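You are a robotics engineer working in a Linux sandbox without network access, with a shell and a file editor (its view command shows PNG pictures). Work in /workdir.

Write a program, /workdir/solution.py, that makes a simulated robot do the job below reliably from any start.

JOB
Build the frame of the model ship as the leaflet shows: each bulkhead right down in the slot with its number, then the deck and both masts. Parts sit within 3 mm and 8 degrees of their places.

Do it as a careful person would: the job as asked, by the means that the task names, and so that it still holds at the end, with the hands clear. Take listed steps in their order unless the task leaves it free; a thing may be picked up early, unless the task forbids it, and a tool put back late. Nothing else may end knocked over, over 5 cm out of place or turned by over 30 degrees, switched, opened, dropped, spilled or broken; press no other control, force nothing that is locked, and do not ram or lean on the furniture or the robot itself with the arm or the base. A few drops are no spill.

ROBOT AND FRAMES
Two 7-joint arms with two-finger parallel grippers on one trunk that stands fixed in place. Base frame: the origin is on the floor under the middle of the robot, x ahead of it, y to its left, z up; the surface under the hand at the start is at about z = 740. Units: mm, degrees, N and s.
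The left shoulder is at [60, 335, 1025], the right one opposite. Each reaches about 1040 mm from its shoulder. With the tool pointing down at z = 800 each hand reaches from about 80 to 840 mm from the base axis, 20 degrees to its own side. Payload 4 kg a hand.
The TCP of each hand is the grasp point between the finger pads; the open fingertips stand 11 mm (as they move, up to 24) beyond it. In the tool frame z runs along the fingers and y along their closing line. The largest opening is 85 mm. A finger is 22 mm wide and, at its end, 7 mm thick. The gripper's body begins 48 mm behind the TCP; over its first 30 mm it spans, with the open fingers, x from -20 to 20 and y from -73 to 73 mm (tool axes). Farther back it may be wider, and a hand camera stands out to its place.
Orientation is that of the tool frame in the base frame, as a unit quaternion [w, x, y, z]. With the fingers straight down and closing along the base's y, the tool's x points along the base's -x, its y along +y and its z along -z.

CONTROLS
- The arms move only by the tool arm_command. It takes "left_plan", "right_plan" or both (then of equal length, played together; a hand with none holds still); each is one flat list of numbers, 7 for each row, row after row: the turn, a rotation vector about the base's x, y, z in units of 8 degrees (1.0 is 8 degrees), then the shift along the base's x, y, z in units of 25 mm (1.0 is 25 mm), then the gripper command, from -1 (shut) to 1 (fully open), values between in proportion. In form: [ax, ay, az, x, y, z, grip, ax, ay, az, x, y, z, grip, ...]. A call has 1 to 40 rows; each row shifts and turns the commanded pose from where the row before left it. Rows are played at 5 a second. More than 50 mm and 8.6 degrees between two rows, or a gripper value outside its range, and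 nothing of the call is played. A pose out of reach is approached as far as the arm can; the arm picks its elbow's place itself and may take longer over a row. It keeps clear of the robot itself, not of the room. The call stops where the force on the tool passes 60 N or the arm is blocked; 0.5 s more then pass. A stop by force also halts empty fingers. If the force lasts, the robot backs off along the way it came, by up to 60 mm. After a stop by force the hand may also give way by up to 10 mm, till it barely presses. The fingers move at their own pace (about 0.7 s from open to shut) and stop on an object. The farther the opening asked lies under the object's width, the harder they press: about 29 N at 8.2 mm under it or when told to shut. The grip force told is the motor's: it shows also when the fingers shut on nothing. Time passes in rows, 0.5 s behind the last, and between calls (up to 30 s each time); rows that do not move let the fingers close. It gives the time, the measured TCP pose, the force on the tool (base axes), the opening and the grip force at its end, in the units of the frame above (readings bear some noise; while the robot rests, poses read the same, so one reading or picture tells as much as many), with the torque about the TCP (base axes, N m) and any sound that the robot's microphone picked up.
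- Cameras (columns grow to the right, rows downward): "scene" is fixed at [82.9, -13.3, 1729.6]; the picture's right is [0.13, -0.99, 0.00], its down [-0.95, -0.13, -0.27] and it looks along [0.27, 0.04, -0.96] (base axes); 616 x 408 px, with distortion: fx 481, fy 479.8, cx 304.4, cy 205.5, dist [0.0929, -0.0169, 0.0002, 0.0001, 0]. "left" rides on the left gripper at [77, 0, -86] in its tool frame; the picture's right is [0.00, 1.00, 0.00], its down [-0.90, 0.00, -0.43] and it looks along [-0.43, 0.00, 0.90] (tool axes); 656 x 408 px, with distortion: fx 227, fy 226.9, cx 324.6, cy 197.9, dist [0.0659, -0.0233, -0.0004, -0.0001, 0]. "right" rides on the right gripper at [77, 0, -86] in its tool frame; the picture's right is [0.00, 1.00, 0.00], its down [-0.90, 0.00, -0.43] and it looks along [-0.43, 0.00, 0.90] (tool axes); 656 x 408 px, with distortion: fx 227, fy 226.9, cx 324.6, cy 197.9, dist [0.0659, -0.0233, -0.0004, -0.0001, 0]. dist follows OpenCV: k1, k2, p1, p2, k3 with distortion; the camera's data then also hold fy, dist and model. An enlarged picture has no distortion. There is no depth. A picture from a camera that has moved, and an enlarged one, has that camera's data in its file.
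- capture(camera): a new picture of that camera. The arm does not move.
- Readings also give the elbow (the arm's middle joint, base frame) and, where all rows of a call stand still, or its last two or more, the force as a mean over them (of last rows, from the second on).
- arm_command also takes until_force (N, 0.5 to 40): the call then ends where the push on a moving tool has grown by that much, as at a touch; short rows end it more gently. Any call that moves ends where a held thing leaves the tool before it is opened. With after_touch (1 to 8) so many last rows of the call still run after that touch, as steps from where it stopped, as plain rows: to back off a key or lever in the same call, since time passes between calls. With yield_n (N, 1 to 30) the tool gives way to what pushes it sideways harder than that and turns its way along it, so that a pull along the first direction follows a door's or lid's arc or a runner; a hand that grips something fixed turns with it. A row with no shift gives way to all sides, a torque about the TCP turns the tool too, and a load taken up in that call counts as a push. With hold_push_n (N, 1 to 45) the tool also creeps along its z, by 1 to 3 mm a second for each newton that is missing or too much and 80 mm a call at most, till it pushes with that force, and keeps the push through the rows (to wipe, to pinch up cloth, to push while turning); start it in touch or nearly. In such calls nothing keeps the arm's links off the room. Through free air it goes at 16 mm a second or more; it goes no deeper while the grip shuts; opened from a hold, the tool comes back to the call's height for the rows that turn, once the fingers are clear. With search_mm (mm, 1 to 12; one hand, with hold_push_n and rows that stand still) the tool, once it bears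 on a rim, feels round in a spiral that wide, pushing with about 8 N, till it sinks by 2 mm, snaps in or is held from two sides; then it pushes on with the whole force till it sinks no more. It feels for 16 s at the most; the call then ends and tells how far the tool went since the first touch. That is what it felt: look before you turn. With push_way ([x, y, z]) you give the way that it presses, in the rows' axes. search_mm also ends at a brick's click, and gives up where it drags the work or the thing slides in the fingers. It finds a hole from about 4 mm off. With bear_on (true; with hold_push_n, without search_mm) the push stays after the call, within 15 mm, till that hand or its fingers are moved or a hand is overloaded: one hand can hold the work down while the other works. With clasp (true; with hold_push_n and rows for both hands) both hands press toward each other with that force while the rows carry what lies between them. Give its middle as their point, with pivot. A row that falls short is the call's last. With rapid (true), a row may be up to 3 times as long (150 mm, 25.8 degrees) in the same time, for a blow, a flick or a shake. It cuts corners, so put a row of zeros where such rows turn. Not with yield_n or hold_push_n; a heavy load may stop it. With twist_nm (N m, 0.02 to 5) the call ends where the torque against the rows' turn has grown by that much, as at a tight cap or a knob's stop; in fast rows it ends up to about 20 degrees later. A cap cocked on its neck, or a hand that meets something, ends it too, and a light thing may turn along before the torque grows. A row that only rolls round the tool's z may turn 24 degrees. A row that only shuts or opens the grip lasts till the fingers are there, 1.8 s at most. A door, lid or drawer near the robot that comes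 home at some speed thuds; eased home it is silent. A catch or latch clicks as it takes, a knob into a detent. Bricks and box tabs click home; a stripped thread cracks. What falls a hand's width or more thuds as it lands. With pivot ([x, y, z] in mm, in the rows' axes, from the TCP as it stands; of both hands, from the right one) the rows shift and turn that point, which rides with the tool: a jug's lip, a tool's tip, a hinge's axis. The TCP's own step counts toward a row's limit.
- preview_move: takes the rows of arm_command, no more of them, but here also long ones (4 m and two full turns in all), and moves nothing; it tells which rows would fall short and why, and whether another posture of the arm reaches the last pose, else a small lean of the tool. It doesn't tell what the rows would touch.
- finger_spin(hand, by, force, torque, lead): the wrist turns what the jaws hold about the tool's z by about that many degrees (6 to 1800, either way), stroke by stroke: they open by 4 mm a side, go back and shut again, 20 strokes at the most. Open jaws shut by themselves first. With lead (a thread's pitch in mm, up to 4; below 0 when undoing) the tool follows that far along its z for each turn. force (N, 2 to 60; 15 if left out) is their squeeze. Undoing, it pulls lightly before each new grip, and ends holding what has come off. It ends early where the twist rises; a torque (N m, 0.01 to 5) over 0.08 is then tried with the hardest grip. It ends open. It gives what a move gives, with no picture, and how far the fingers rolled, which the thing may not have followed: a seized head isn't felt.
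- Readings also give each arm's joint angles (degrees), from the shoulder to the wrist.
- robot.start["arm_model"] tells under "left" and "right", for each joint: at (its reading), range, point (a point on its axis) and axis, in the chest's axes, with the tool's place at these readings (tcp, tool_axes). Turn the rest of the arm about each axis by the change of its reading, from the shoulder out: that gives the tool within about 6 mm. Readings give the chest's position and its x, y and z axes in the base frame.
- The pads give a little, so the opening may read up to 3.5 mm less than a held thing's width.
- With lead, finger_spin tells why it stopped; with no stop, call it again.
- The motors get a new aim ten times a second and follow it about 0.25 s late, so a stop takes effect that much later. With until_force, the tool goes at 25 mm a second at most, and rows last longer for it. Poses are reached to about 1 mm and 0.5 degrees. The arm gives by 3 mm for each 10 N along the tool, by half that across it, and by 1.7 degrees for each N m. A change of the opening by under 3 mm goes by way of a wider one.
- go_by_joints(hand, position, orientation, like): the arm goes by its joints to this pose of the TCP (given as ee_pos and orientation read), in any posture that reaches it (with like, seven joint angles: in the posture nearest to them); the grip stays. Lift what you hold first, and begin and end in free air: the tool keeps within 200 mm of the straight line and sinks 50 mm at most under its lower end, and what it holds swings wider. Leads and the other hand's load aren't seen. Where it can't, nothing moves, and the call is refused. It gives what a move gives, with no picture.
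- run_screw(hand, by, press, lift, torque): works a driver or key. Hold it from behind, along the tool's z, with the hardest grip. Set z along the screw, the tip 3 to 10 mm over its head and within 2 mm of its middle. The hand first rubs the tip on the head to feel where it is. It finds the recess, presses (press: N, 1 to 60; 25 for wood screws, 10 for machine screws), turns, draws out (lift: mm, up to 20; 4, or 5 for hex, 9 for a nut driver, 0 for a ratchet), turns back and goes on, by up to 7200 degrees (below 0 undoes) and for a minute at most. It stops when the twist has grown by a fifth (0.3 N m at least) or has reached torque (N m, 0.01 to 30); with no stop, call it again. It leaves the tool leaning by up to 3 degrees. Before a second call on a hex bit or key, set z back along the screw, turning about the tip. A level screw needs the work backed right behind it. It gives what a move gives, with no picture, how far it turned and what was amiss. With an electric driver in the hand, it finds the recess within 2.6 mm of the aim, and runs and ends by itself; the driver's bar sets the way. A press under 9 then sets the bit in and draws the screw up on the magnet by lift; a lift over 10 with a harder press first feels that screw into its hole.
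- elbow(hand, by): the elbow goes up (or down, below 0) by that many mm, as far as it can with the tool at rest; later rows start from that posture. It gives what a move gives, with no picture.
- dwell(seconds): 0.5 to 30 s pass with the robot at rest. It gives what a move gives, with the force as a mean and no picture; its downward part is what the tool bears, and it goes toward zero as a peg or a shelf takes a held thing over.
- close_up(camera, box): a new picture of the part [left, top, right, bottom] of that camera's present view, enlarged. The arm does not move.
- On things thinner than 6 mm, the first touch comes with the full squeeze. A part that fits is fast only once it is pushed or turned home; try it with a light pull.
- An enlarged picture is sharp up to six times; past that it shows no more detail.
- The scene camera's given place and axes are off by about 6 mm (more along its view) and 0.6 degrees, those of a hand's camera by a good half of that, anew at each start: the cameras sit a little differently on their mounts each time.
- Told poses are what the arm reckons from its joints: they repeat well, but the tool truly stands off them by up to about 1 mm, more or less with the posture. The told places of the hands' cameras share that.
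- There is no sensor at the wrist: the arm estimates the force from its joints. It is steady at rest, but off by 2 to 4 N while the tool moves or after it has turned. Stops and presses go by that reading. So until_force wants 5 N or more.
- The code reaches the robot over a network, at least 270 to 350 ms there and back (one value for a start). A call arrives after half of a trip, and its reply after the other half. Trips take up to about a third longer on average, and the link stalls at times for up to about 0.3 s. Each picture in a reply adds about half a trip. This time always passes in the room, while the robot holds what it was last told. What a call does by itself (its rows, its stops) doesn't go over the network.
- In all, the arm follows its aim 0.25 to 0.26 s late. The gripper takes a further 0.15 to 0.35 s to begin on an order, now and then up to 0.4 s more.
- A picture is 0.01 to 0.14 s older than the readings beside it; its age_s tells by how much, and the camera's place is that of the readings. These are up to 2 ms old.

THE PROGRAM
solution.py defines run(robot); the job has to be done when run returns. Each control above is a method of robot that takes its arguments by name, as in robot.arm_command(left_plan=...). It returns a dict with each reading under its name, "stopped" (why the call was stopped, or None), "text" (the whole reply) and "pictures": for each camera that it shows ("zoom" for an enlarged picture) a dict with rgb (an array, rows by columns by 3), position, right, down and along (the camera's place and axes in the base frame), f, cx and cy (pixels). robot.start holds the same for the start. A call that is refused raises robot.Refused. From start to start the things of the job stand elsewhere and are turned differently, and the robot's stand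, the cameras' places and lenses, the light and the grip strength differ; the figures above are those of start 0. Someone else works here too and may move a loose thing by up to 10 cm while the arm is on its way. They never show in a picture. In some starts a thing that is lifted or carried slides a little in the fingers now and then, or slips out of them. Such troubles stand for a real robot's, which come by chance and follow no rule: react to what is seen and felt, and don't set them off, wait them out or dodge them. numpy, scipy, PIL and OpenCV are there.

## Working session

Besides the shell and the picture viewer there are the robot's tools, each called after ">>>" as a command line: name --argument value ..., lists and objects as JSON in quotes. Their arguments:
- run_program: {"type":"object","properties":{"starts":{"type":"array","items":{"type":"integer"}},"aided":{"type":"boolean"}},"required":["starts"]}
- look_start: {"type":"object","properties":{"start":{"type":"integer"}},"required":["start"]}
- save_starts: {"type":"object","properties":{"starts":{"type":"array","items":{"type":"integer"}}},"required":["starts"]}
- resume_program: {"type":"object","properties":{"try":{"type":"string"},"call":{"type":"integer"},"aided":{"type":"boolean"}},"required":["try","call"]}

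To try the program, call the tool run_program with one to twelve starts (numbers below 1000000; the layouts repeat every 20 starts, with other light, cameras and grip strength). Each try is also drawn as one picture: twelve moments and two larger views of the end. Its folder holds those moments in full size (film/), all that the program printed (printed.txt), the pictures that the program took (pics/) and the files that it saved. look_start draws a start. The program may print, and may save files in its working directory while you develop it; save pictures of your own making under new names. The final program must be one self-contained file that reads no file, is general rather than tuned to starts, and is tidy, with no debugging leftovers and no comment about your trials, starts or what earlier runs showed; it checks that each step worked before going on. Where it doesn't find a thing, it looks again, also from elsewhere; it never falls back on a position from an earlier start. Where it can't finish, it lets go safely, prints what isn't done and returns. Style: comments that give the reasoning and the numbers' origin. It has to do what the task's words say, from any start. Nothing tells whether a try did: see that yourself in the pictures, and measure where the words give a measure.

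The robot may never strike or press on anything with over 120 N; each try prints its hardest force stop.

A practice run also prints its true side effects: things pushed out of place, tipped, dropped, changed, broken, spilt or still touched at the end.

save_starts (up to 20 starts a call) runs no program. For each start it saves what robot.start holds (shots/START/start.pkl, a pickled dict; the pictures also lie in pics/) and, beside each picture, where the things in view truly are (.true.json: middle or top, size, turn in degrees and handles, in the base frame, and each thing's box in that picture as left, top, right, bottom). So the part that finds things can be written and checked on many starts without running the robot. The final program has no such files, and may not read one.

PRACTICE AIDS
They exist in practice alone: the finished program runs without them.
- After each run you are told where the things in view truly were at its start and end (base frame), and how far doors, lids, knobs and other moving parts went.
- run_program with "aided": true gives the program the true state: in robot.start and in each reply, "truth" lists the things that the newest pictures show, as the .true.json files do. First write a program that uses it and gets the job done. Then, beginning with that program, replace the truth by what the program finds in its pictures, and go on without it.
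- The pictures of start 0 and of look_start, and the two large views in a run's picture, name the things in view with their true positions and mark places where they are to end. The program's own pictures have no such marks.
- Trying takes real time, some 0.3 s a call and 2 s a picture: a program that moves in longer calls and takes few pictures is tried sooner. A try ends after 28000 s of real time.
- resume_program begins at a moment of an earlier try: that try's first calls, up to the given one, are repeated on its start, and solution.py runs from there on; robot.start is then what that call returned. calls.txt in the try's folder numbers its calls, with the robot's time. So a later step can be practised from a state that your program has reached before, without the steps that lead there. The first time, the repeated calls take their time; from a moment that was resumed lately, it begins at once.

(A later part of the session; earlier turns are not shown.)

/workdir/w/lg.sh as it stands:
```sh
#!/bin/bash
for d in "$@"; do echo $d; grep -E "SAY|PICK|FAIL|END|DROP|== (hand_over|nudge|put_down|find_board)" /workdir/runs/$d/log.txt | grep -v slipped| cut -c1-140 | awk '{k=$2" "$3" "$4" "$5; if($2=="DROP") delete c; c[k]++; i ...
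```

```bash
cd /workdir && sed -n 1060,1572p solution.py
```

```text
            above = hand.upright(*tool[:3, 3] + (0, 0, 65), hand.heading(tool))
        else:
            hand = self.nearer_hand(piece.centre)
            above = hand.upright(*piece.centre + (0, 0, 100))
        self.park(hand.other)
        views = []
        # Sideways along the fingers' closing line: toward the robot, or else to the hand's side.
        aside = min((above @ at(0, y, -25) for y in (85, -85)),
                    key=lambda T: T[0, 3] - hand.side * T[1, 3] / 2)
        for tool in (aside, above):
            self.station(hand, tool, 60)
            views.append(hand.look(piece.centre, min(piece.radius + 15, 120)))
        self.fit_with_board({}, views, 2)
        return self.board_stands(views) and self.see_resting(piece, views)

    def look_round(self, spot):
        """Views of a spot from four sides, from high enough to pass over anything of the kit."""
        hand = self.nearer_hand(spot)
        self.park(hand.other)
        s, views = hand.side, []
        for tool in (hand.upright(0, s * 130, 190), at(-70, 0, 190) @ turned(y=-25) @ DOWN,
                     hand.upright(0, -s * 110, 190), hand.upright(0, 0, 190, 170)):
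            self.station(hand, at(*spot) @ tool, 85)
            views.append(hand.look(spot + (0, 0, 20), 135))
        return views

    def resting_guesses(self, piece, middle, half, count):
        """Poses in which the piece may have come to rest in a square: half of them about flat, the
        others turned anyhow; on the ground, or as high up as what stands there."""
        anyhow = Rotation.from_quat(RANDOM.normal(size=(count, 4)))
        turns = pose(turn=np.degrees(anyhow.as_rotvec()))
        spins = pose(turn=RANDOM.uniform(-180, 180, (count // 2, 1)) * (0, 0, 1))
        tilts = pose(turn=RANDOM.normal(size=(count // 2, 3)) * (10, 10, 0))
        turns[:count // 2] = tilts @ spins @ RANDOM.choice(piece.lying, count // 2)
        places = middle + RANDOM.uniform(-half, half, (count, 3)) * (1, 1, 0)
        places[:, 2] += (self.relief()(places) - middle[2]) * RANDOM.uniform(-0.3, 1, count).clip(0)
        places[:, 2] -= (turns[:, 2, :3] @ (piece.points[::10] - piece.middle).T).min(1) + 4
        return pose(places) @ turns @ pose(-piece.middle)

    def pick_out(self, piece, spot, views):
        """Searches the views for the piece: in the slots, and square by square around the spot.
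        Returns the mm of its edges that the best match shows beyond chance, and that pose."""
        others = self.things
        self.fit_with_board({}, views, 2)
        for view in views:
            view.ignore(others)
        seats = self.board.T @ [piece.place, *piece.stands]
        slots = scatter(piece, seats, (8, 8, 20, 20, 20, 5), 4000)
        squares = (self.resting_guesses(piece, spot + (x, y, 0), 50, 60000)
                   for x, y in itertools.product((-100, 0, 100), repeat=2))

        def surplus(T, chance):
            return np.dot((1, -chance), borne_out(piece.placed(T), views, others))

        found = []
        for guesses in itertools.chain([slots], squares):
            search(piece, guesses, (1,) * 6, views, others, max(5, piece.radius / 13))
            self.fit_with_board({piece: (3,) * 6}, views, 2)
            # Clutter bears out up to a third of any outline; each part has to do better.
            if surplus(piece.T, 0.35).min() > 0:
                found.append(piece.T)
        piece.T = None
        if not found:
            return 0, None
        if piece is self.deck:  # its outline is the same either way up; only the cabin tells
            found += [T @ pose((0, 0, 3), (0, 180, 0)) for T in found]
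        best = max(found, key=lambda T: surplus(T, 0.45).sum())
        return surplus(best, 0.35).sum(), best

    def sightings(self, piece):
        """Searches around where the piece was last seen, then all over the board and beside it.
        A piece in plain view shows 300 mm of edge or more, while planks or print can mimic 200:
        such doubtful sightings are kept till last, unless they are made twice."""
        last = np.r_[piece.last_seen[:2], self.board.T[2, 3]]
        grid = [(x, y, 0) for x in (-190, -60, 70) for y in range(-400, 401, 200)]
        spots = apply(self.board.T, grid)
        doubtful = []
        for spot in [last, *sorted(spots, key=lambda spot: norm(spot - last))]:
            edge, T = self.pick_out(piece, spot, self.look_round(spot))
            if edge < 120:
                continue
            if edge > 250 or any(norm((T - earlier)[:3, 3]) < 3 for _, earlier in doubtful):
                yield T
            else:
                doubtful.append((edge, T))
        yield from (T for _, T in sorted(doubtful, key=FIRST, reverse=True))

    def hunt(self, piece):
        piece.lose()
        for sighting in self.sightings(piece):
            piece.T = sighting
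            if self.inspect(piece):
                return True
            piece.T = None
        return False

    def find(self, piece):
        if piece.T is not None and (self.inspect(piece) or self.inspect(piece)):
            return True
        return self.hunt(piece)

    # ----- Choosing grips -----

    def offset(self, piece):
        """The piece's pose relative to its place, for the nearest of its equal turns."""
        options = inv(self.board.T @ piece.place) @ piece.T @ piece.twins
        return options[norm(turn_of(options), axis=1).argmin()]

    def misfit(self, piece):
        """How far the piece is off its place, in mm; 8 degrees count as 3 mm."""
        offset = self.offset(piece)
        return max(norm(offset[:3, 3]), norm(apply(offset, piece.middle) - piece.middle),
                   norm(turn_of(offset)) * ALLOWED / 8)

    def seat_for(self, hand, piece, grip):
        """The handiest tool pose that has the piece in its place with this grip, or None."""
        tools = self.board.T @ piece.place @ piece.twins @ grip.T
        strain = hand.strain(tools)
        if grip is hand.grip:  # no turning to and fro between two that are about as good
            strain += norm(turn_of(inv(hand.aim) @ tools), axis=1) / 20
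        for tool in tools[np.argsort(strain)[:np.isfinite(strain).sum()]]:
            # The gripper's boxes are generous; a hold that is a little off is given that benefit.
            if self.is_free(gripper(tool, grip.width, -1.5 if grip is hand.grip else 0), piece):
                return tool
        return None

    def ways_to_pass(self, hand, piece, held, passes):
        """Grips by which the other hand can take the piece over and, with so many more changes of
        hand, set it in; each with the piece's pose for it, in which both hands lean alike."""
        tools = np.array([grip.T for grip in piece.grips])
        both, between = tools[:, :3, 2] + held.T[:3, 2], tools[:, :3, 2] - held.T[:3, 2]
        options = []
        # The tools stand between 55 and 125 degrees apart.
        for i in np.flatnonzero(abs(tools[:, :3, 2] @ held.T[:3, 2]) < 0.58):
            turn = Rotation.align_vectors([(0, 0, -1), (0, hand.side, 0)], [both[i], between[i]])[0]
            place = (430, hand.divide / 2, self.board.T[2, 3] + 150 + piece.radius)
            meeting = pose(place, np.degrees(turn.as_rotvec())) @ pose(-piece.middle)
            strain = hand.strain(meeting @ held.T) + hand.other.strain(meeting @ tools[i])
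            if strain < np.inf:
                later = self.seat_strain(hand.other, piece, piece.grips[i])
                options.append((strain / 2 + later, i, meeting))
        for _, i, meeting in sorted(options):
            grip = piece.grips[i]
            pairs = [(gripper(a.T, a.width), gripper(b.T @ at(z=-back), b.opening, 2))
                     for back in (0, 15, 30) for a, b in ((held, grip), (grip, held))]
            clash = any(a.overlaps(b) for a, b in pairs)
            if not clash and self.leads_home(hand.other, piece, grip, passes):
                yield grip, meeting

    def seat_strain(self, hand, piece, grip):
        tools = self.board.T @ piece.place @ piece.twins @ grip.T
        return grip.rank + min(hand.strain(tools).min(), 150)

    def leads_home(self, hand, piece, grip, passes):
        """Whether the piece, held so, can be set in after that many changes of hand."""
        if passes:
            return any(self.ways_to_pass(hand, piece, grip, passes - 1))
        return self.seat_for(hand, piece, grip) is not None

    def ways_to_take(self, piece):
        """Hands and grips that have room: fewest changes of hand and least strain first."""
        @functools.lru_cache(None)
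        def has_room(grip):
            tool = piece.T @ grip.T
            return self.is_free(gripper(tool, grip.width), piece) and all(
                self.is_free(gripper(tool @ at(z=-back), grip.opening, 1), piece)
                for back in (0, 25, 50))

        tools = piece.T @ np.array([grip.T for grip in piece.grips])
        options = [(strain + self.seat_strain(hand, piece, grip), hand, grip) for hand in self.hands
                   for strain, grip in zip(hand.strain(tools), piece.grips) if strain < np.inf]
        options.sort(key=FIRST)
        # Planning ahead is slow, so changes of hand are only tried for the best few.
        for passes, most in enumerate((None, 12, 4)):
            for _, hand, grip in itertools.islice((o for o in options if has_room(o[2])), most):
                if self.leads_home(hand, piece, grip, passes):
                    yield hand, grip

    # ----- Making room -----

    def room_around(self, piece, T):
        """A mark from 0 to 6 for how well the fingers would get at the piece at this pose, once it
        has dropped flat if it can."""
        ups = np.array([s * turn[2, :3] for turn in piece.lying for s in (1, -1)]) @ T[:3, :3].T
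        tilt = Rotation.align_vectors([(0, 0, 1)], [ups[ups[:, 2].argmax()]])[0]
        middle = apply(T, piece.middle)
        flat = pose(middle, np.degrees(tilt.as_rotvec())) @ pose(-middle) @ T
        flat = at(z=self.board.T[2, 3] + 1.5 - apply(flat, piece.points)[:, 2].min()) @ flat
        if self.is_free(piece.placed(flat), piece):
            T = flat
        grip = min(piece.grips, key=lambda grip: grip.rank + 1000 * (T[2] @ grip.T[:, 2]))
        tool = T @ grip.T
        tips = apply(tool, (0, 0, tip_length(grip.opening)))
        tool = at(z=apply(T, piece.middle)[2] - tips[2]) @ tool
        trials = ((45, 0), (25, 0), (10, 0), (0, 1), (0, 4), (0, 8))  # mm higher, mm stouter
        free = (self.is_free(gripper(at(z=up) @ tool, grip.opening, margin), piece)
                for up, margin in trials)
        return sum(itertools.takewhile(bool, free))

    def imagine_push(self, hand, piece, start, bearing):
        """Thinks through a level push with the shut fingers, in steps of 3 mm, for as long as hand
        and piece meet nothing else. Yields the poses of the tool and the piece."""
        if not self.is_free(gripper(start, 0, 1.5)) or hand.strain(start) == np.inf:
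            return
        step = apply(turned(z=bearing), (0, 3, 0))
        tool, pushed = start, piece.placed(at(z=2) @ piece.T)
        for _ in range(36):
            tool = pose(step) @ tool
            touched = gripper(tool, 0).within(pushed.cloud - (0, 0, 3))
            if len(touched):
                # The touched point goes along, and the piece swings round it like a plate whose
                # friction acts at half its radius.
                point = touched.mean(0)
                lever = (point - pushed.centre)[:2]
                swing = np.degrees(cross2(lever, step) / (lever @ lever + piece.radius ** 2 / 4))
                pushed.T = pose(point + step, (0, 0, swing)) @ pose(-point) @ pushed.T
            if not (self.is_free(gripper(tool, 0, 1), piece) and self.is_free(pushed, piece)):
                return
            if len(touched):
                yield tool, pushed.T

    def rate_pushes(self, hand, piece, trials):
        """Yields a mark for each push (the fingertips' pose and a bearing) that moves the piece,
        with the best place to end it. Beyond room for the fingers, it counts that the piece gets
        away from where it is, onto open ground, and not within 30 mm of the board's rim."""
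        relief = self.relief()

        def mark(T):
            points = apply(T, piece.points)
            on_board = apply(inv(self.board.T), points.mean(0))
            outside = abs(on_board - self.board.middle) - self.board.half
            crowding = relief(points).mean() - self.board.T[2, 3] + 2 * max(*outside[:2] + 30, 0)
            moved = norm(points - piece.cloud, axis=1).mean()
            return self.room_around(piece, T) + (min(moved, 40) - crowding) / 40

        for tips, bearing in trials:
            start = tips @ at(z=-tip_length(0))
            stops = list(self.imagine_push(hand, piece, start, bearing))[:1:-4]
            if stops:
                yield max(((mark(T), tips, bearing, end) for end, T in stops), key=FIRST)

    def plan_pushes(self, hand, piece):
        """Pushes as mark, start and end, the best first: found at random, then varied."""
        def at_random():
            for bearing in RANDOM.uniform(0, 360, 20000):
                before = apply(turned(z=bearing), RANDOM.uniform((0, -22, -4), (0, -10, 0)))
                lean = turned(*RANDOM.normal(0, 12, 2))
                turn = lean @ turned(z=bearing + 90 * RANDOM.integers(4)) @ DOWN
                yield pose(RANDOM.choice(piece.cloud) + before) @ turn, bearing

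        pushes = list(itertools.islice(self.rate_pushes(hand, piece, at_random()), 80))
        for _ in range(3):
            varied = [(tips @ pose(RANDOM.normal(0, (3, 3, 1)), RANDOM.normal(0, 5, 3)),
                       RANDOM.normal(bearing, 8))
                      for _, tips, bearing, _ in sorted(pushes, key=FIRST)[-6:] * 15]
            pushes += self.rate_pushes(hand, piece, varied)
        best = sorted(pushes, key=FIRST)[:-20:-1]
        return [(mark, tips @ at(z=-tip_length(0)), end) for mark, tips, _, end in best]

    def nudge(self, piece, least_mark):
        """Pushes a piece that lies too tight for the fingers to where there is more room."""
        hand = self.nearer_hand(piece.centre)
        self.park(hand.other)
        for mark, start, end in self.plan_pushes(hand, piece):
            above = start @ at(z=-40)
            if mark > least_mark and hand.can_follow([*self.route(hand, above), start, end]):
                self.travel(hand, above, 0)
                hand.move(start, step=5, until_force=TOUCH)
                short = hand.T[2, 3] - start[2, 3]
                if short < 3:
                    hand.move(at(z=max(short, 0)) @ end, step=5, until_force=TOUCH)
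                back = (start - end)[:3, 3]
                clear = pose(2 * back / norm(back)) @ hand.aim
                hand.move(clear, clear @ at(z=-50), step=15)
                piece.lose()
                return True
        return False

    # ----- Taking and setting in -----

    def is_under(self, shape, others):
        """Whether any of the others is in the way of the shape's going straight up."""
        swept = (shape.cloud + np.arange(3, 100, 2.5)[:, None, None] * (0, 0, 1)).reshape(-1, 3)
        return any(len(other.within(swept)) for other in others if other.T is not None)

    def way_out(self, piece, grip):
        """The shortest level shift that takes the held piece out from under the others."""
        for length, bearing in [(0, 0), *itertools.product(range(10, 70, 10), range(0, 360, 20))]:
            slide = [pose(apply(turned(z=bearing), (x, 0, 4))) for x in range(length + 1)[::5]]
            shapes = (shape for T in slide[1:] for shape in (
                piece.placed(T @ piece.T), gripper(T @ piece.T @ grip.T, grip.width)))
            if all(self.is_free(shape, piece) for shape in shapes):
                if not self.is_under(piece.placed(slide[-1] @ piece.T), set(self.pieces) - {piece}):
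                    return slide[-1]
        return at(z=4)

    def take(self, piece):
        """Takes the piece up. Returns False where the fingers cannot get at it."""
        for hand, grip in itertools.islice(self.ways_to_take(piece), 12):
            tool = piece.T @ grip.T
            self.park(hand.other)
            if hand.can_follow([*self.route(hand, tool @ at(z=-50)), tool]):
                piece.taken_from, out = piece.T, self.way_out(piece, grip)
                self.travel(hand, tool @ at(z=-50), grip.opening)
                self.close_on(hand, piece, grip)
                self.lift(hand, out)
                return True
        return False

    def lift(self, hand, out):
        """No piece weighs even 1 N: what resists being lifted is put back rather than forced."""
        start = hand.aim
        hand.move(at(z=4) @ start, out @ start, at(z=40) @ out @ start, step=5, until_force=TOUCH)
        if hand.readings["stopped"] or hand.touching:
            hand.move(start, step=5, until_force=TOUCH * 3)
            self.let_go(hand, hand.grip)
            raise Setback("it is caught on something")

    def close_on(self, hand, piece, grip):
        tool = piece.T @ grip.T
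        hand.move(tool, step=5, until_force=TOUCH)
        arrived = norm(hand.T[:3, 3] - tool[:3, 3]) < 4
        if arrived:
            hand.fingers(0)
        if not arrived or abs(hand.width - grip.width) > min(3.5, grip.width / 2):
            grip.rank += 20  # so that another one is tried next
            self.let_go(hand, grip)
            raise Setback("the fingers did not get hold of it")
        hand.piece, hand.grip = piece, copy.copy(grip)

    def let_go(self, hand, grip):
        hand.piece = None
        hand.fingers(grip.opening)
        hand.move(hand.aim @ at(z=-50), step=20)

    def hand_over(self, hand):
        """Passes the piece to the other hand, which takes it by a better grip."""
        piece, taker = hand.piece, hand.other
        for _ in range(3):
            ways = (way for passes in (0, 1)
                    for way in self.ways_to_pass(hand, piece, hand.grip, passes))
            grip, meeting = next(ways, (None, None))
            if not grip:
                break
            self.park(taker)
            self.travel(hand, meeting @ hand.grip.T)
            self.travel(taker, meeting @ grip.T @ at(z=-100), grip.opening)
            self.see_held(hand)
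            off = inv(meeting) @ piece.T @ piece.twins
            twin = norm(turn_of(off), axis=1).argmin()
            if norm(apply(off[twin], piece.points) - piece.points, axis=1).mean() < 4:
                piece.T = piece.T @ piece.twins[twin]
                taker.move(piece.T @ grip.T @ at(z=-55), step=20)
                self.close_on(taker, piece, grip)
                self.let_go(hand, hand.grip)
                hand.move(hand.aim @ at(z=-50))
                return
        raise Setback("the other hand cannot take it over")

    def watch(self, hand, tool, heights):
        """Brings the other hand to where it sees piece and keel and is in the way of neither."""
        piece, watcher = hand.piece, hand.other
        swept = [shape for z in heights for shape in (
            gripper(at(z=z) @ tool, hand.grip.opening),
            piece.placed(at(z=z) @ tool @ inv(hand.grip.T)))]
        for x, y in ((-20, 150), (-110, 150), (-20, 220), (-110, 260)):
            place = at(x, piece.place[1, 3] + watcher.side * y, 150)
            station = self.board.T @ place @ turned(x=-30 * watcher.side) @ DOWN
            if not any(gripper(station @ at(z=20), 10, 20).overlaps(shape) for shape in swept):
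                break
        self.station(watcher, station, 10)

    def is_down(self, piece):
        """Whether the held piece is so deep in its place that it cannot fall. The fingers hide much
        of a mast's collar and so its exact height; that is judged once they are off."""
        off = self.offset(piece)
        return abs(off[2, 3]) < piece.entry / 5 and norm(off[:2, 3]) < 3 and norm(turn_of(off)) < 8

    def set_in(self, hand):
        """Carries the held piece over its place, lines it up by sight and lowers it by touch. It is
        only let go once it is felt or seen to be down: left jammed on the rim, it would fall off.
        Returns False, still holding it, where this grip won't do."""
        piece, measured = hand.piece, False
        hover = piece.entry + 9
        for _ in range(12):
            if measured and self.is_down(piece):
                self.let_go(hand, hand.grip)
                return True
            tool = self.seat_for(hand, piece, hand.grip)
            if tool is None:
                break
            off = self.offset(piece)
            height, sideways, tilt = off[2, 3], norm(off[:2, 3]), norm(turn_of(off))
            if not measured or norm(turn_of(inv(tool) @ hand.aim)) > 15:
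                self.park(hand.other)
                self.travel(hand, at(z=hover + 50) @ tool)
                self.watch(hand, tool, range(0, hover + 60, 10))
            elif abs(height - hover) < 4 and sideways < 2.5 and tilt < 2.5:
                hand.move(at(z=hover) @ tool, at(z=-5) @ tool, step=5, until_force=TOUCH)
                # A touch at full depth tells more than a look: its neighbours now hide the piece.
                if hand.readings["stopped"] and self.is_down(piece):
                    continue
            else:
                rise = at(z=max(0, hover - height)) @ hand.aim
                hand.move(rise, at(z=max(hover, height)) @ tool, at(z=hover) @ tool, step=20)
            measured = self.board_stands(self.see_held(hand))
        return False

    def bring_home(self):
        for attempt in range(5):
            try:
                if self.set_in(self.holder):
                    return
                self.hand_over(self.holder)
            except Setback:
                if not self.holder or attempt > 1:
                    raise
        raise Setback("it would not go down into its place")

    def put_down(self, hand):
        """Lowers the held piece where it was taken from, till it touches, and lets it go."""
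        tool = hand.piece.taken_from @ hand.grip.T
        if hand.strain(tool) > 60:
            tool = hand.upright(*tool[:3, 3] + (0, 0, 40))
        self.park(hand.other)
        self.station(hand, tool)
        hand.move(at(z=-200) @ hand.aim, step=5, until_force=TOUCH)
        self.let_go(hand, hand.grip)

    def install(self, piece, least_mark):
        """Finds, takes and sets in the piece until it is seen to sit right. Returns what kept it
        from that, or None."""
        good = GOOD
        for _ in range(7):
            try:
                if self.holder:
                    self.put_down(self.holder)
                if not self.find(piece):
                    return "it was not found"
                if self.misfit(piece) < good:
                    return None
                if self.misfit(piece) < ALLOWED:
                    good = min(good + 0.4, ALLOWED)  # a mast has play: each new try asks for less
                loose = set(self.pieces) - {piece, *self.done}
                if self.is_under(piece.placed(self.board.T @ piece.place), loose):
                    return "another piece lies in its way"
                if self.take(piece):
                    self.bring_home()
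                    views = [h.look(piece.centre, min(piece.radius + 15, 120)) for h in self.hands]
                    if self.see_resting(piece, views) and self.misfit(piece) < good:
                        return None
                elif self.misfit(piece) < ALLOWED:
                    return None
                elif not self.nudge(piece, least_mark):
                    return "there is no room for the fingers around it"
            except Setback as reason:
                print(f"{piece.name}: {reason}")
        return "too many setbacks"

    def review(self, stage):
        """Looks the ship over from both ends; what no longer sits right is no longer done."""
        views = []
        for hand in self.hands:
            self.park(hand)
        for hand in self.hands:
            self.station(hand, self.board.T @ hand.upright(-20, hand.side * 170, 150))
            views += [hand.look(apply(self.board.T, (0, hand.side * y, z)), radius)
                      for y, z, radius in ((100, 60, 80), (10, 100, 110))]
        for piece in self.done & {*stage, self.deck}:  # setting a mast might disturb the deck
            if not (self.see_resting(piece, views) and self.misfit(piece) < ALLOWED):
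                self.done.remove(piece)

    def complete(self, stage):
        """Installs these pieces in up to three rounds. One that is hemmed in may be easy to get at
        once the others are out of the racks, so at first it is only pushed if that frees it."""
        for least_mark in (4, -np.inf, -np.inf):
            for piece in stage:
                hindrance = None if piece in self.done else self.install(piece, least_mark)
                if hindrance:
                    print(f"{piece.name}: {hindrance}")
                else:
                    self.done.add(piece)
            with contextlib.suppress(Setback):  # each piece has had its own check already
                self.review(stage)
            if self.done.issuperset(stage):
                return
        raise Setback("the next step has to wait for what is missing")

    def build(self):
        self.survey()
        for stage in (self.bulkheads, [self.deck], self.masts):
            self.complete(stage)

    def withdraw(self):
        """Sets down what is still held, right where it is, and raises both hands."""
        for hand in self.hands:
            if hand.piece:
                hand.piece = None
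                hand.move(at(z=-400) @ hand.aim, step=10, until_force=TOUCH)
                self.let_go(hand, hand.grip)
        for hand in self.hands:
            hand.unwind()


def run(robot):
    builder = Builder(robot)
    try:
        builder.build()
    except (Setback, robot.Refused) as reason:
        print(f"Stopped: {reason}")
    builder.withdraw()
    left = [piece.name for piece in builder.pieces if piece not in builder.done]
    print("Not done: " + ", ".join(left) if left else "The ship's frame is built.")
```

```bash
cd /workdir && w/lg.sh 021_start3 021_start0
```

```text
021_start3
0.0 == find_board
80.0 DROP bulkhead 1 row 11 of 18 [ -3.7 173.6 173.7]
94.2 PICK bulkhead 1 243 [17, 18, 19, 20] at [-23.7 136.9  28.5] agr 0.61 ny 0.97 TRUE d=[ 0.4 -0.6  1.6] tilt 95 yaw 0.0
139.9 PICK bulkhead 1 217 [21, 22, 23, 24] at [-24.1 137.1  29.3] agr 0.56 ny 0.97 TRUE d=[-0.1 -0.4  2.6] tilt 95 yaw 0.0
188.6 == hand_over left
249.8 DROP bulkhead 2 row 6 of 19 [  40.9 -218.4  182.1]
265.2 PICK bulkhead 2 511 [41, 42, 43, 44] at [  61.6 -207.9    9.4] agr 0.77 ny 0.9 TRUE d=[-0.4  0.   0.3] tilt 93 yaw 176.0
313.9 == hand_over right
367.2 DROP bulkhead 3 row 2 of 17 [-110.6 -286.6  130.9]
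382.7 PICK bulkhead 3 452 [57, 58, 59, 60] at [-110.1 -267.9   42.5] agr 0.76 ny -0.0 TRUE d=[ 0.1 -0.2  0.5] tilt 0 yaw 0.0
463.3 DROP bulkhead 4 row 8 of 19 [  3.6 189.4 182.9]
478.5 PICK bulkhead 4 696 [71, 72, 73, 74] at [-29.8 222.4   6.4] agr 0.78 ny 1.0 TRUE d=[ 0.3 -1.   1.2] tilt 87 yaw -118.0
515.8 == nudge bulkhead 4 
579.2 PICK bulkhead 4 703 [77, 78, 79, 80] at [-48.2 221.6   6.2] agr 0.8 ny 1.0 TRUE d=[-0.3 -0.8  1. ] tilt 86 yaw -116.0
616.5 == nudge bulkhead 4 
680.0 PICK bulkhead 4 661 [83, 84, 85, 86] at [-56.3 221.2   6.2] agr 0.78 ny 1.0 TRUE d=[-0.4 -0.2  1. ] tilt 86 yaw -115.0
738.8 PICK bulkhead 4 648 [89, 90, 91, 92] at [-55.1 218.5   6.1] agr 0.77 ny 1.0 TRUE d=[-0.1 -1.   0.9] tilt 87 yaw -115.0
784.1 SAY bulkhead 4: the fingers did not get hold of it
843.0 PICK bulkhead 4 686 [97, 98, 99, 100] at [-69.  219.4   6.2] agr 0.81 ny 1.0 TRUE d=[ 0.  -0.   1.3] tilt 86 yaw -111.0
888.5 SAY bulkhead 4: the fingers did not get hold of it
888.5 SAY bulkhead 4: too many setbacks
953.2 DROP bulkhead 6 row 3 of 19 [-110.5  287.   153.3]
969.3 PICK bulkhead 6 339 [113, 114, 115, 116] at [-110.4  268.1   43.2] agr 0.68 ny -0.0 TRUE d=[-0.1 -0.   1.1] tilt 0 yaw 0.0
1094.4 DROP bulkhead 8 row 12 of 19 [  -3.3 -173.7  178.1]
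1109.0 PICK bulkhead 8 474 [137, 138, 139, 140] at [ -30.5 -220.     3. ] agr 0.8 ny 1.0 TRUE d=[-0.4 -0.1  1.1] tilt 90 yaw -16.0
1172.4 == hand_over right
1203.8 == hand_over left
1304.9 == nudge bulkhead 4 
1360.1 PICK bulkhead 4 708 [159, 160, 161, 162] at [-81.7 209.4   3.5] agr 0.81 ny 1.0 TRUE d=[0.4 0.  1.7] tilt 90 yaw -70.0
1394.7 == nudge bulkhead 4 
1450.8 PICK bulkhead 4 690 [165, 166, 167, 168] at [-81.7 209.4   3.5] agr 0.79 ny 1.0 TRUE d=[0.4 0.  1.5] tilt 90 yaw -70.0
1495.7 == hand_over left
1624.2 DROP short mast row 8 of 14 [ -59.3 -122.3  258.8]
1638.7 PICK short mast 426 [197, 198, 199, 200] at [-110.1 -107.8    8.7] agr 0.73 ny -0.22 TRUE d=[-0.2 -0.1  0.7] tilt 86 yaw -28.0
1702.5 == hand_over right
1761.6 DROP tall mast row 12 of 15 [ -0.6  37.2 281.3]
1776.2 PICK tall mast 163 [215, 216, 217, 218] at [61.7 -1.  45.1] agr 0.44 ny -0.17 TRUE d=[-2.7 -1.1 -3.5] tilt 147 yaw 140.0
1822.0 PICK tall mast 0 [219, 220, 221, 222] [-60.4   1.8   1.9] TRUE d=[-64.1  -1.1 -48.9] tilt 147 yaw 140.0
1868.6 PICK tall mast 404 [223, 224, 225, 226] at [63.9 -0.5 48. ] agr 0.65 ny -0.19 TRUE d=[-0.1 -1.1 -0.2] tilt 147 yaw 140.0
1935.7 == hand_over left
1954.2 == hand_over right
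2042.1 SAY The ship's frame is built.
2042.1 END cpu 913 views 242
021_start0
0.0 == find_board
155.2 DROP bulkhead 3 row 16 of 17 [ 18.5  57.1 167.3]
179.9 PICK bulkhead 3 315 [33, 34, 35, 36] at [ 5.7 57.  73. ] agr 0.65 ny 0.01 TRUE d=[-0.3 -0.4 -0.7] tilt 12 yaw 90.0
264.4 DROP bulkhead 4 row 6 of 19 [ -1.1 237.3 183.1]
281.2 PICK bulkhead 4 612 [47, 48, 49, 50] at [-39.7 229.    7.2] agr 0.75 ny 1.0 TRUE d=[ 0.4 -0.5 -0.8] tilt 95 yaw -90.0
319.1 == nudge bulkhead 4 
319.1 SAY bulkhead 4: there is no room for the fingers around it
366.4 DROP bulkhead 5 row 12 of 19 [ 13.1 -91.9 184.2]
381.6 PICK bulkhead 5 517 [55, 56, 57, 58] at [ -99.  -136.5    3.6] agr 0.79 ny 1.0 TRUE d=[ 0.3 -1.2  1.3] tilt 90 yaw -37.0
419.6 == nudge bulkhead 5 
487.7 PICK bulkhead 5 720 [61, 62, 63, 64] at [-112.  -179.3    3.5] agr 0.83 ny 1.0 TRUE d=[ 0.3 -1.1  0.8] tilt 90 yaw -18.0
537.5 == hand_over right
730.8 == nudge bulkhead 4 
787.2 PICK bulkhead 4 595 [105, 106, 107, 108] at [-41.2 228.6   7.3] agr 0.74 ny 1.0 TRUE d=[-0.1  0.1  0.5] tilt 95 yaw -90.0
825.0 == nudge bulkhead 4 
892.7 PICK bulkhead 4 453 [111, 112, 113, 114] at [ 32.9 220.8   3.1] agr 0.68 ny 1.0 TRUE d=[ 0.2 -0.7  0.4] tilt 90 yaw 2.0
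996.1 PICK bulkhead 4 656 [117, 118, 119, 120] at [ 62.3 206.5   3.1] agr 0.78 ny 1.0 TRUE d=[-0.4 -0.   0.5] tilt 90 yaw 6.0
1047.8 == hand_over left
1128.3 DROP deck row 7 of 11 [-35.1 -14.3 176.7]
1144.8 PICK deck 1278 [137, 138, 139, 140] at [-128.3  -13.9    9.6] agr 0.93 ny 0.0 TRUE d=[-0.2 -0.5  0.6] tilt 180 yaw -76.0
1192.5 == hand_over right
1212.3 == hand_over left
1306.3 DROP short mast row 10 of 14 [ -0.5 -76.2 259.1]
1321.8 PICK short mast 371 [159, 160, 161, 162] at [ -37.  -108.5   55.2] agr 0.63 ny 0.05 TRUE d=[-0.  -0.5 -0.3] tilt 15 yaw -91.0
1369.8 DROP short mast row 8 of 10 [  0.4 -75.8 254.6]
1385.3 PICK short mast 167 [165, 166, 167, 168] at [91.7 17.2 -2.9] agr 0.62 ny -0.21 TRUE d=[-0.2  0.4 -0.3] tilt 86 yaw -12.0
1442.0 PICK short mast 0 [169, 170, 171, 172] [-59.6   1.3   1.3] TRUE d=[-91.6 -17.5   1.5] tilt 86 yaw -12.0
1489.5 PICK short mast 342 [173, 174, 175, 176] at [91.5 15.7 -2.5] agr 0.67 ny -0.37 TRUE d=[-0.2 -0.7 -0.2] tilt 86 yaw -12.0
1540.4 == hand_over left
1561.6 == hand_over right
1632.4 DROP tall mast row 5 of 15 [-151.5  188.1  286.3]
1650.4 PICK tall mast 538 [191, 192, 193, 194] at [-178.1  215.4   68.1] agr 0.71 ny -0.0 TRUE d=[-0.   0.2 -0.4] tilt 0 yaw -80.0
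1700.2 DROP tall mast row 5 of 15 [-151.6  188.5  287.4]
1718.2 PICK tall mast 553 [197, 198, 199, 200] at [-179.   217.7   67.8] agr 0.74 ny -0.05 TRUE d=[-0.   0.3 -0.6] tilt 3 yaw -74.0
1851.7 SAY The ship's frame is built.
1851.7 END cpu 732 views 220
```

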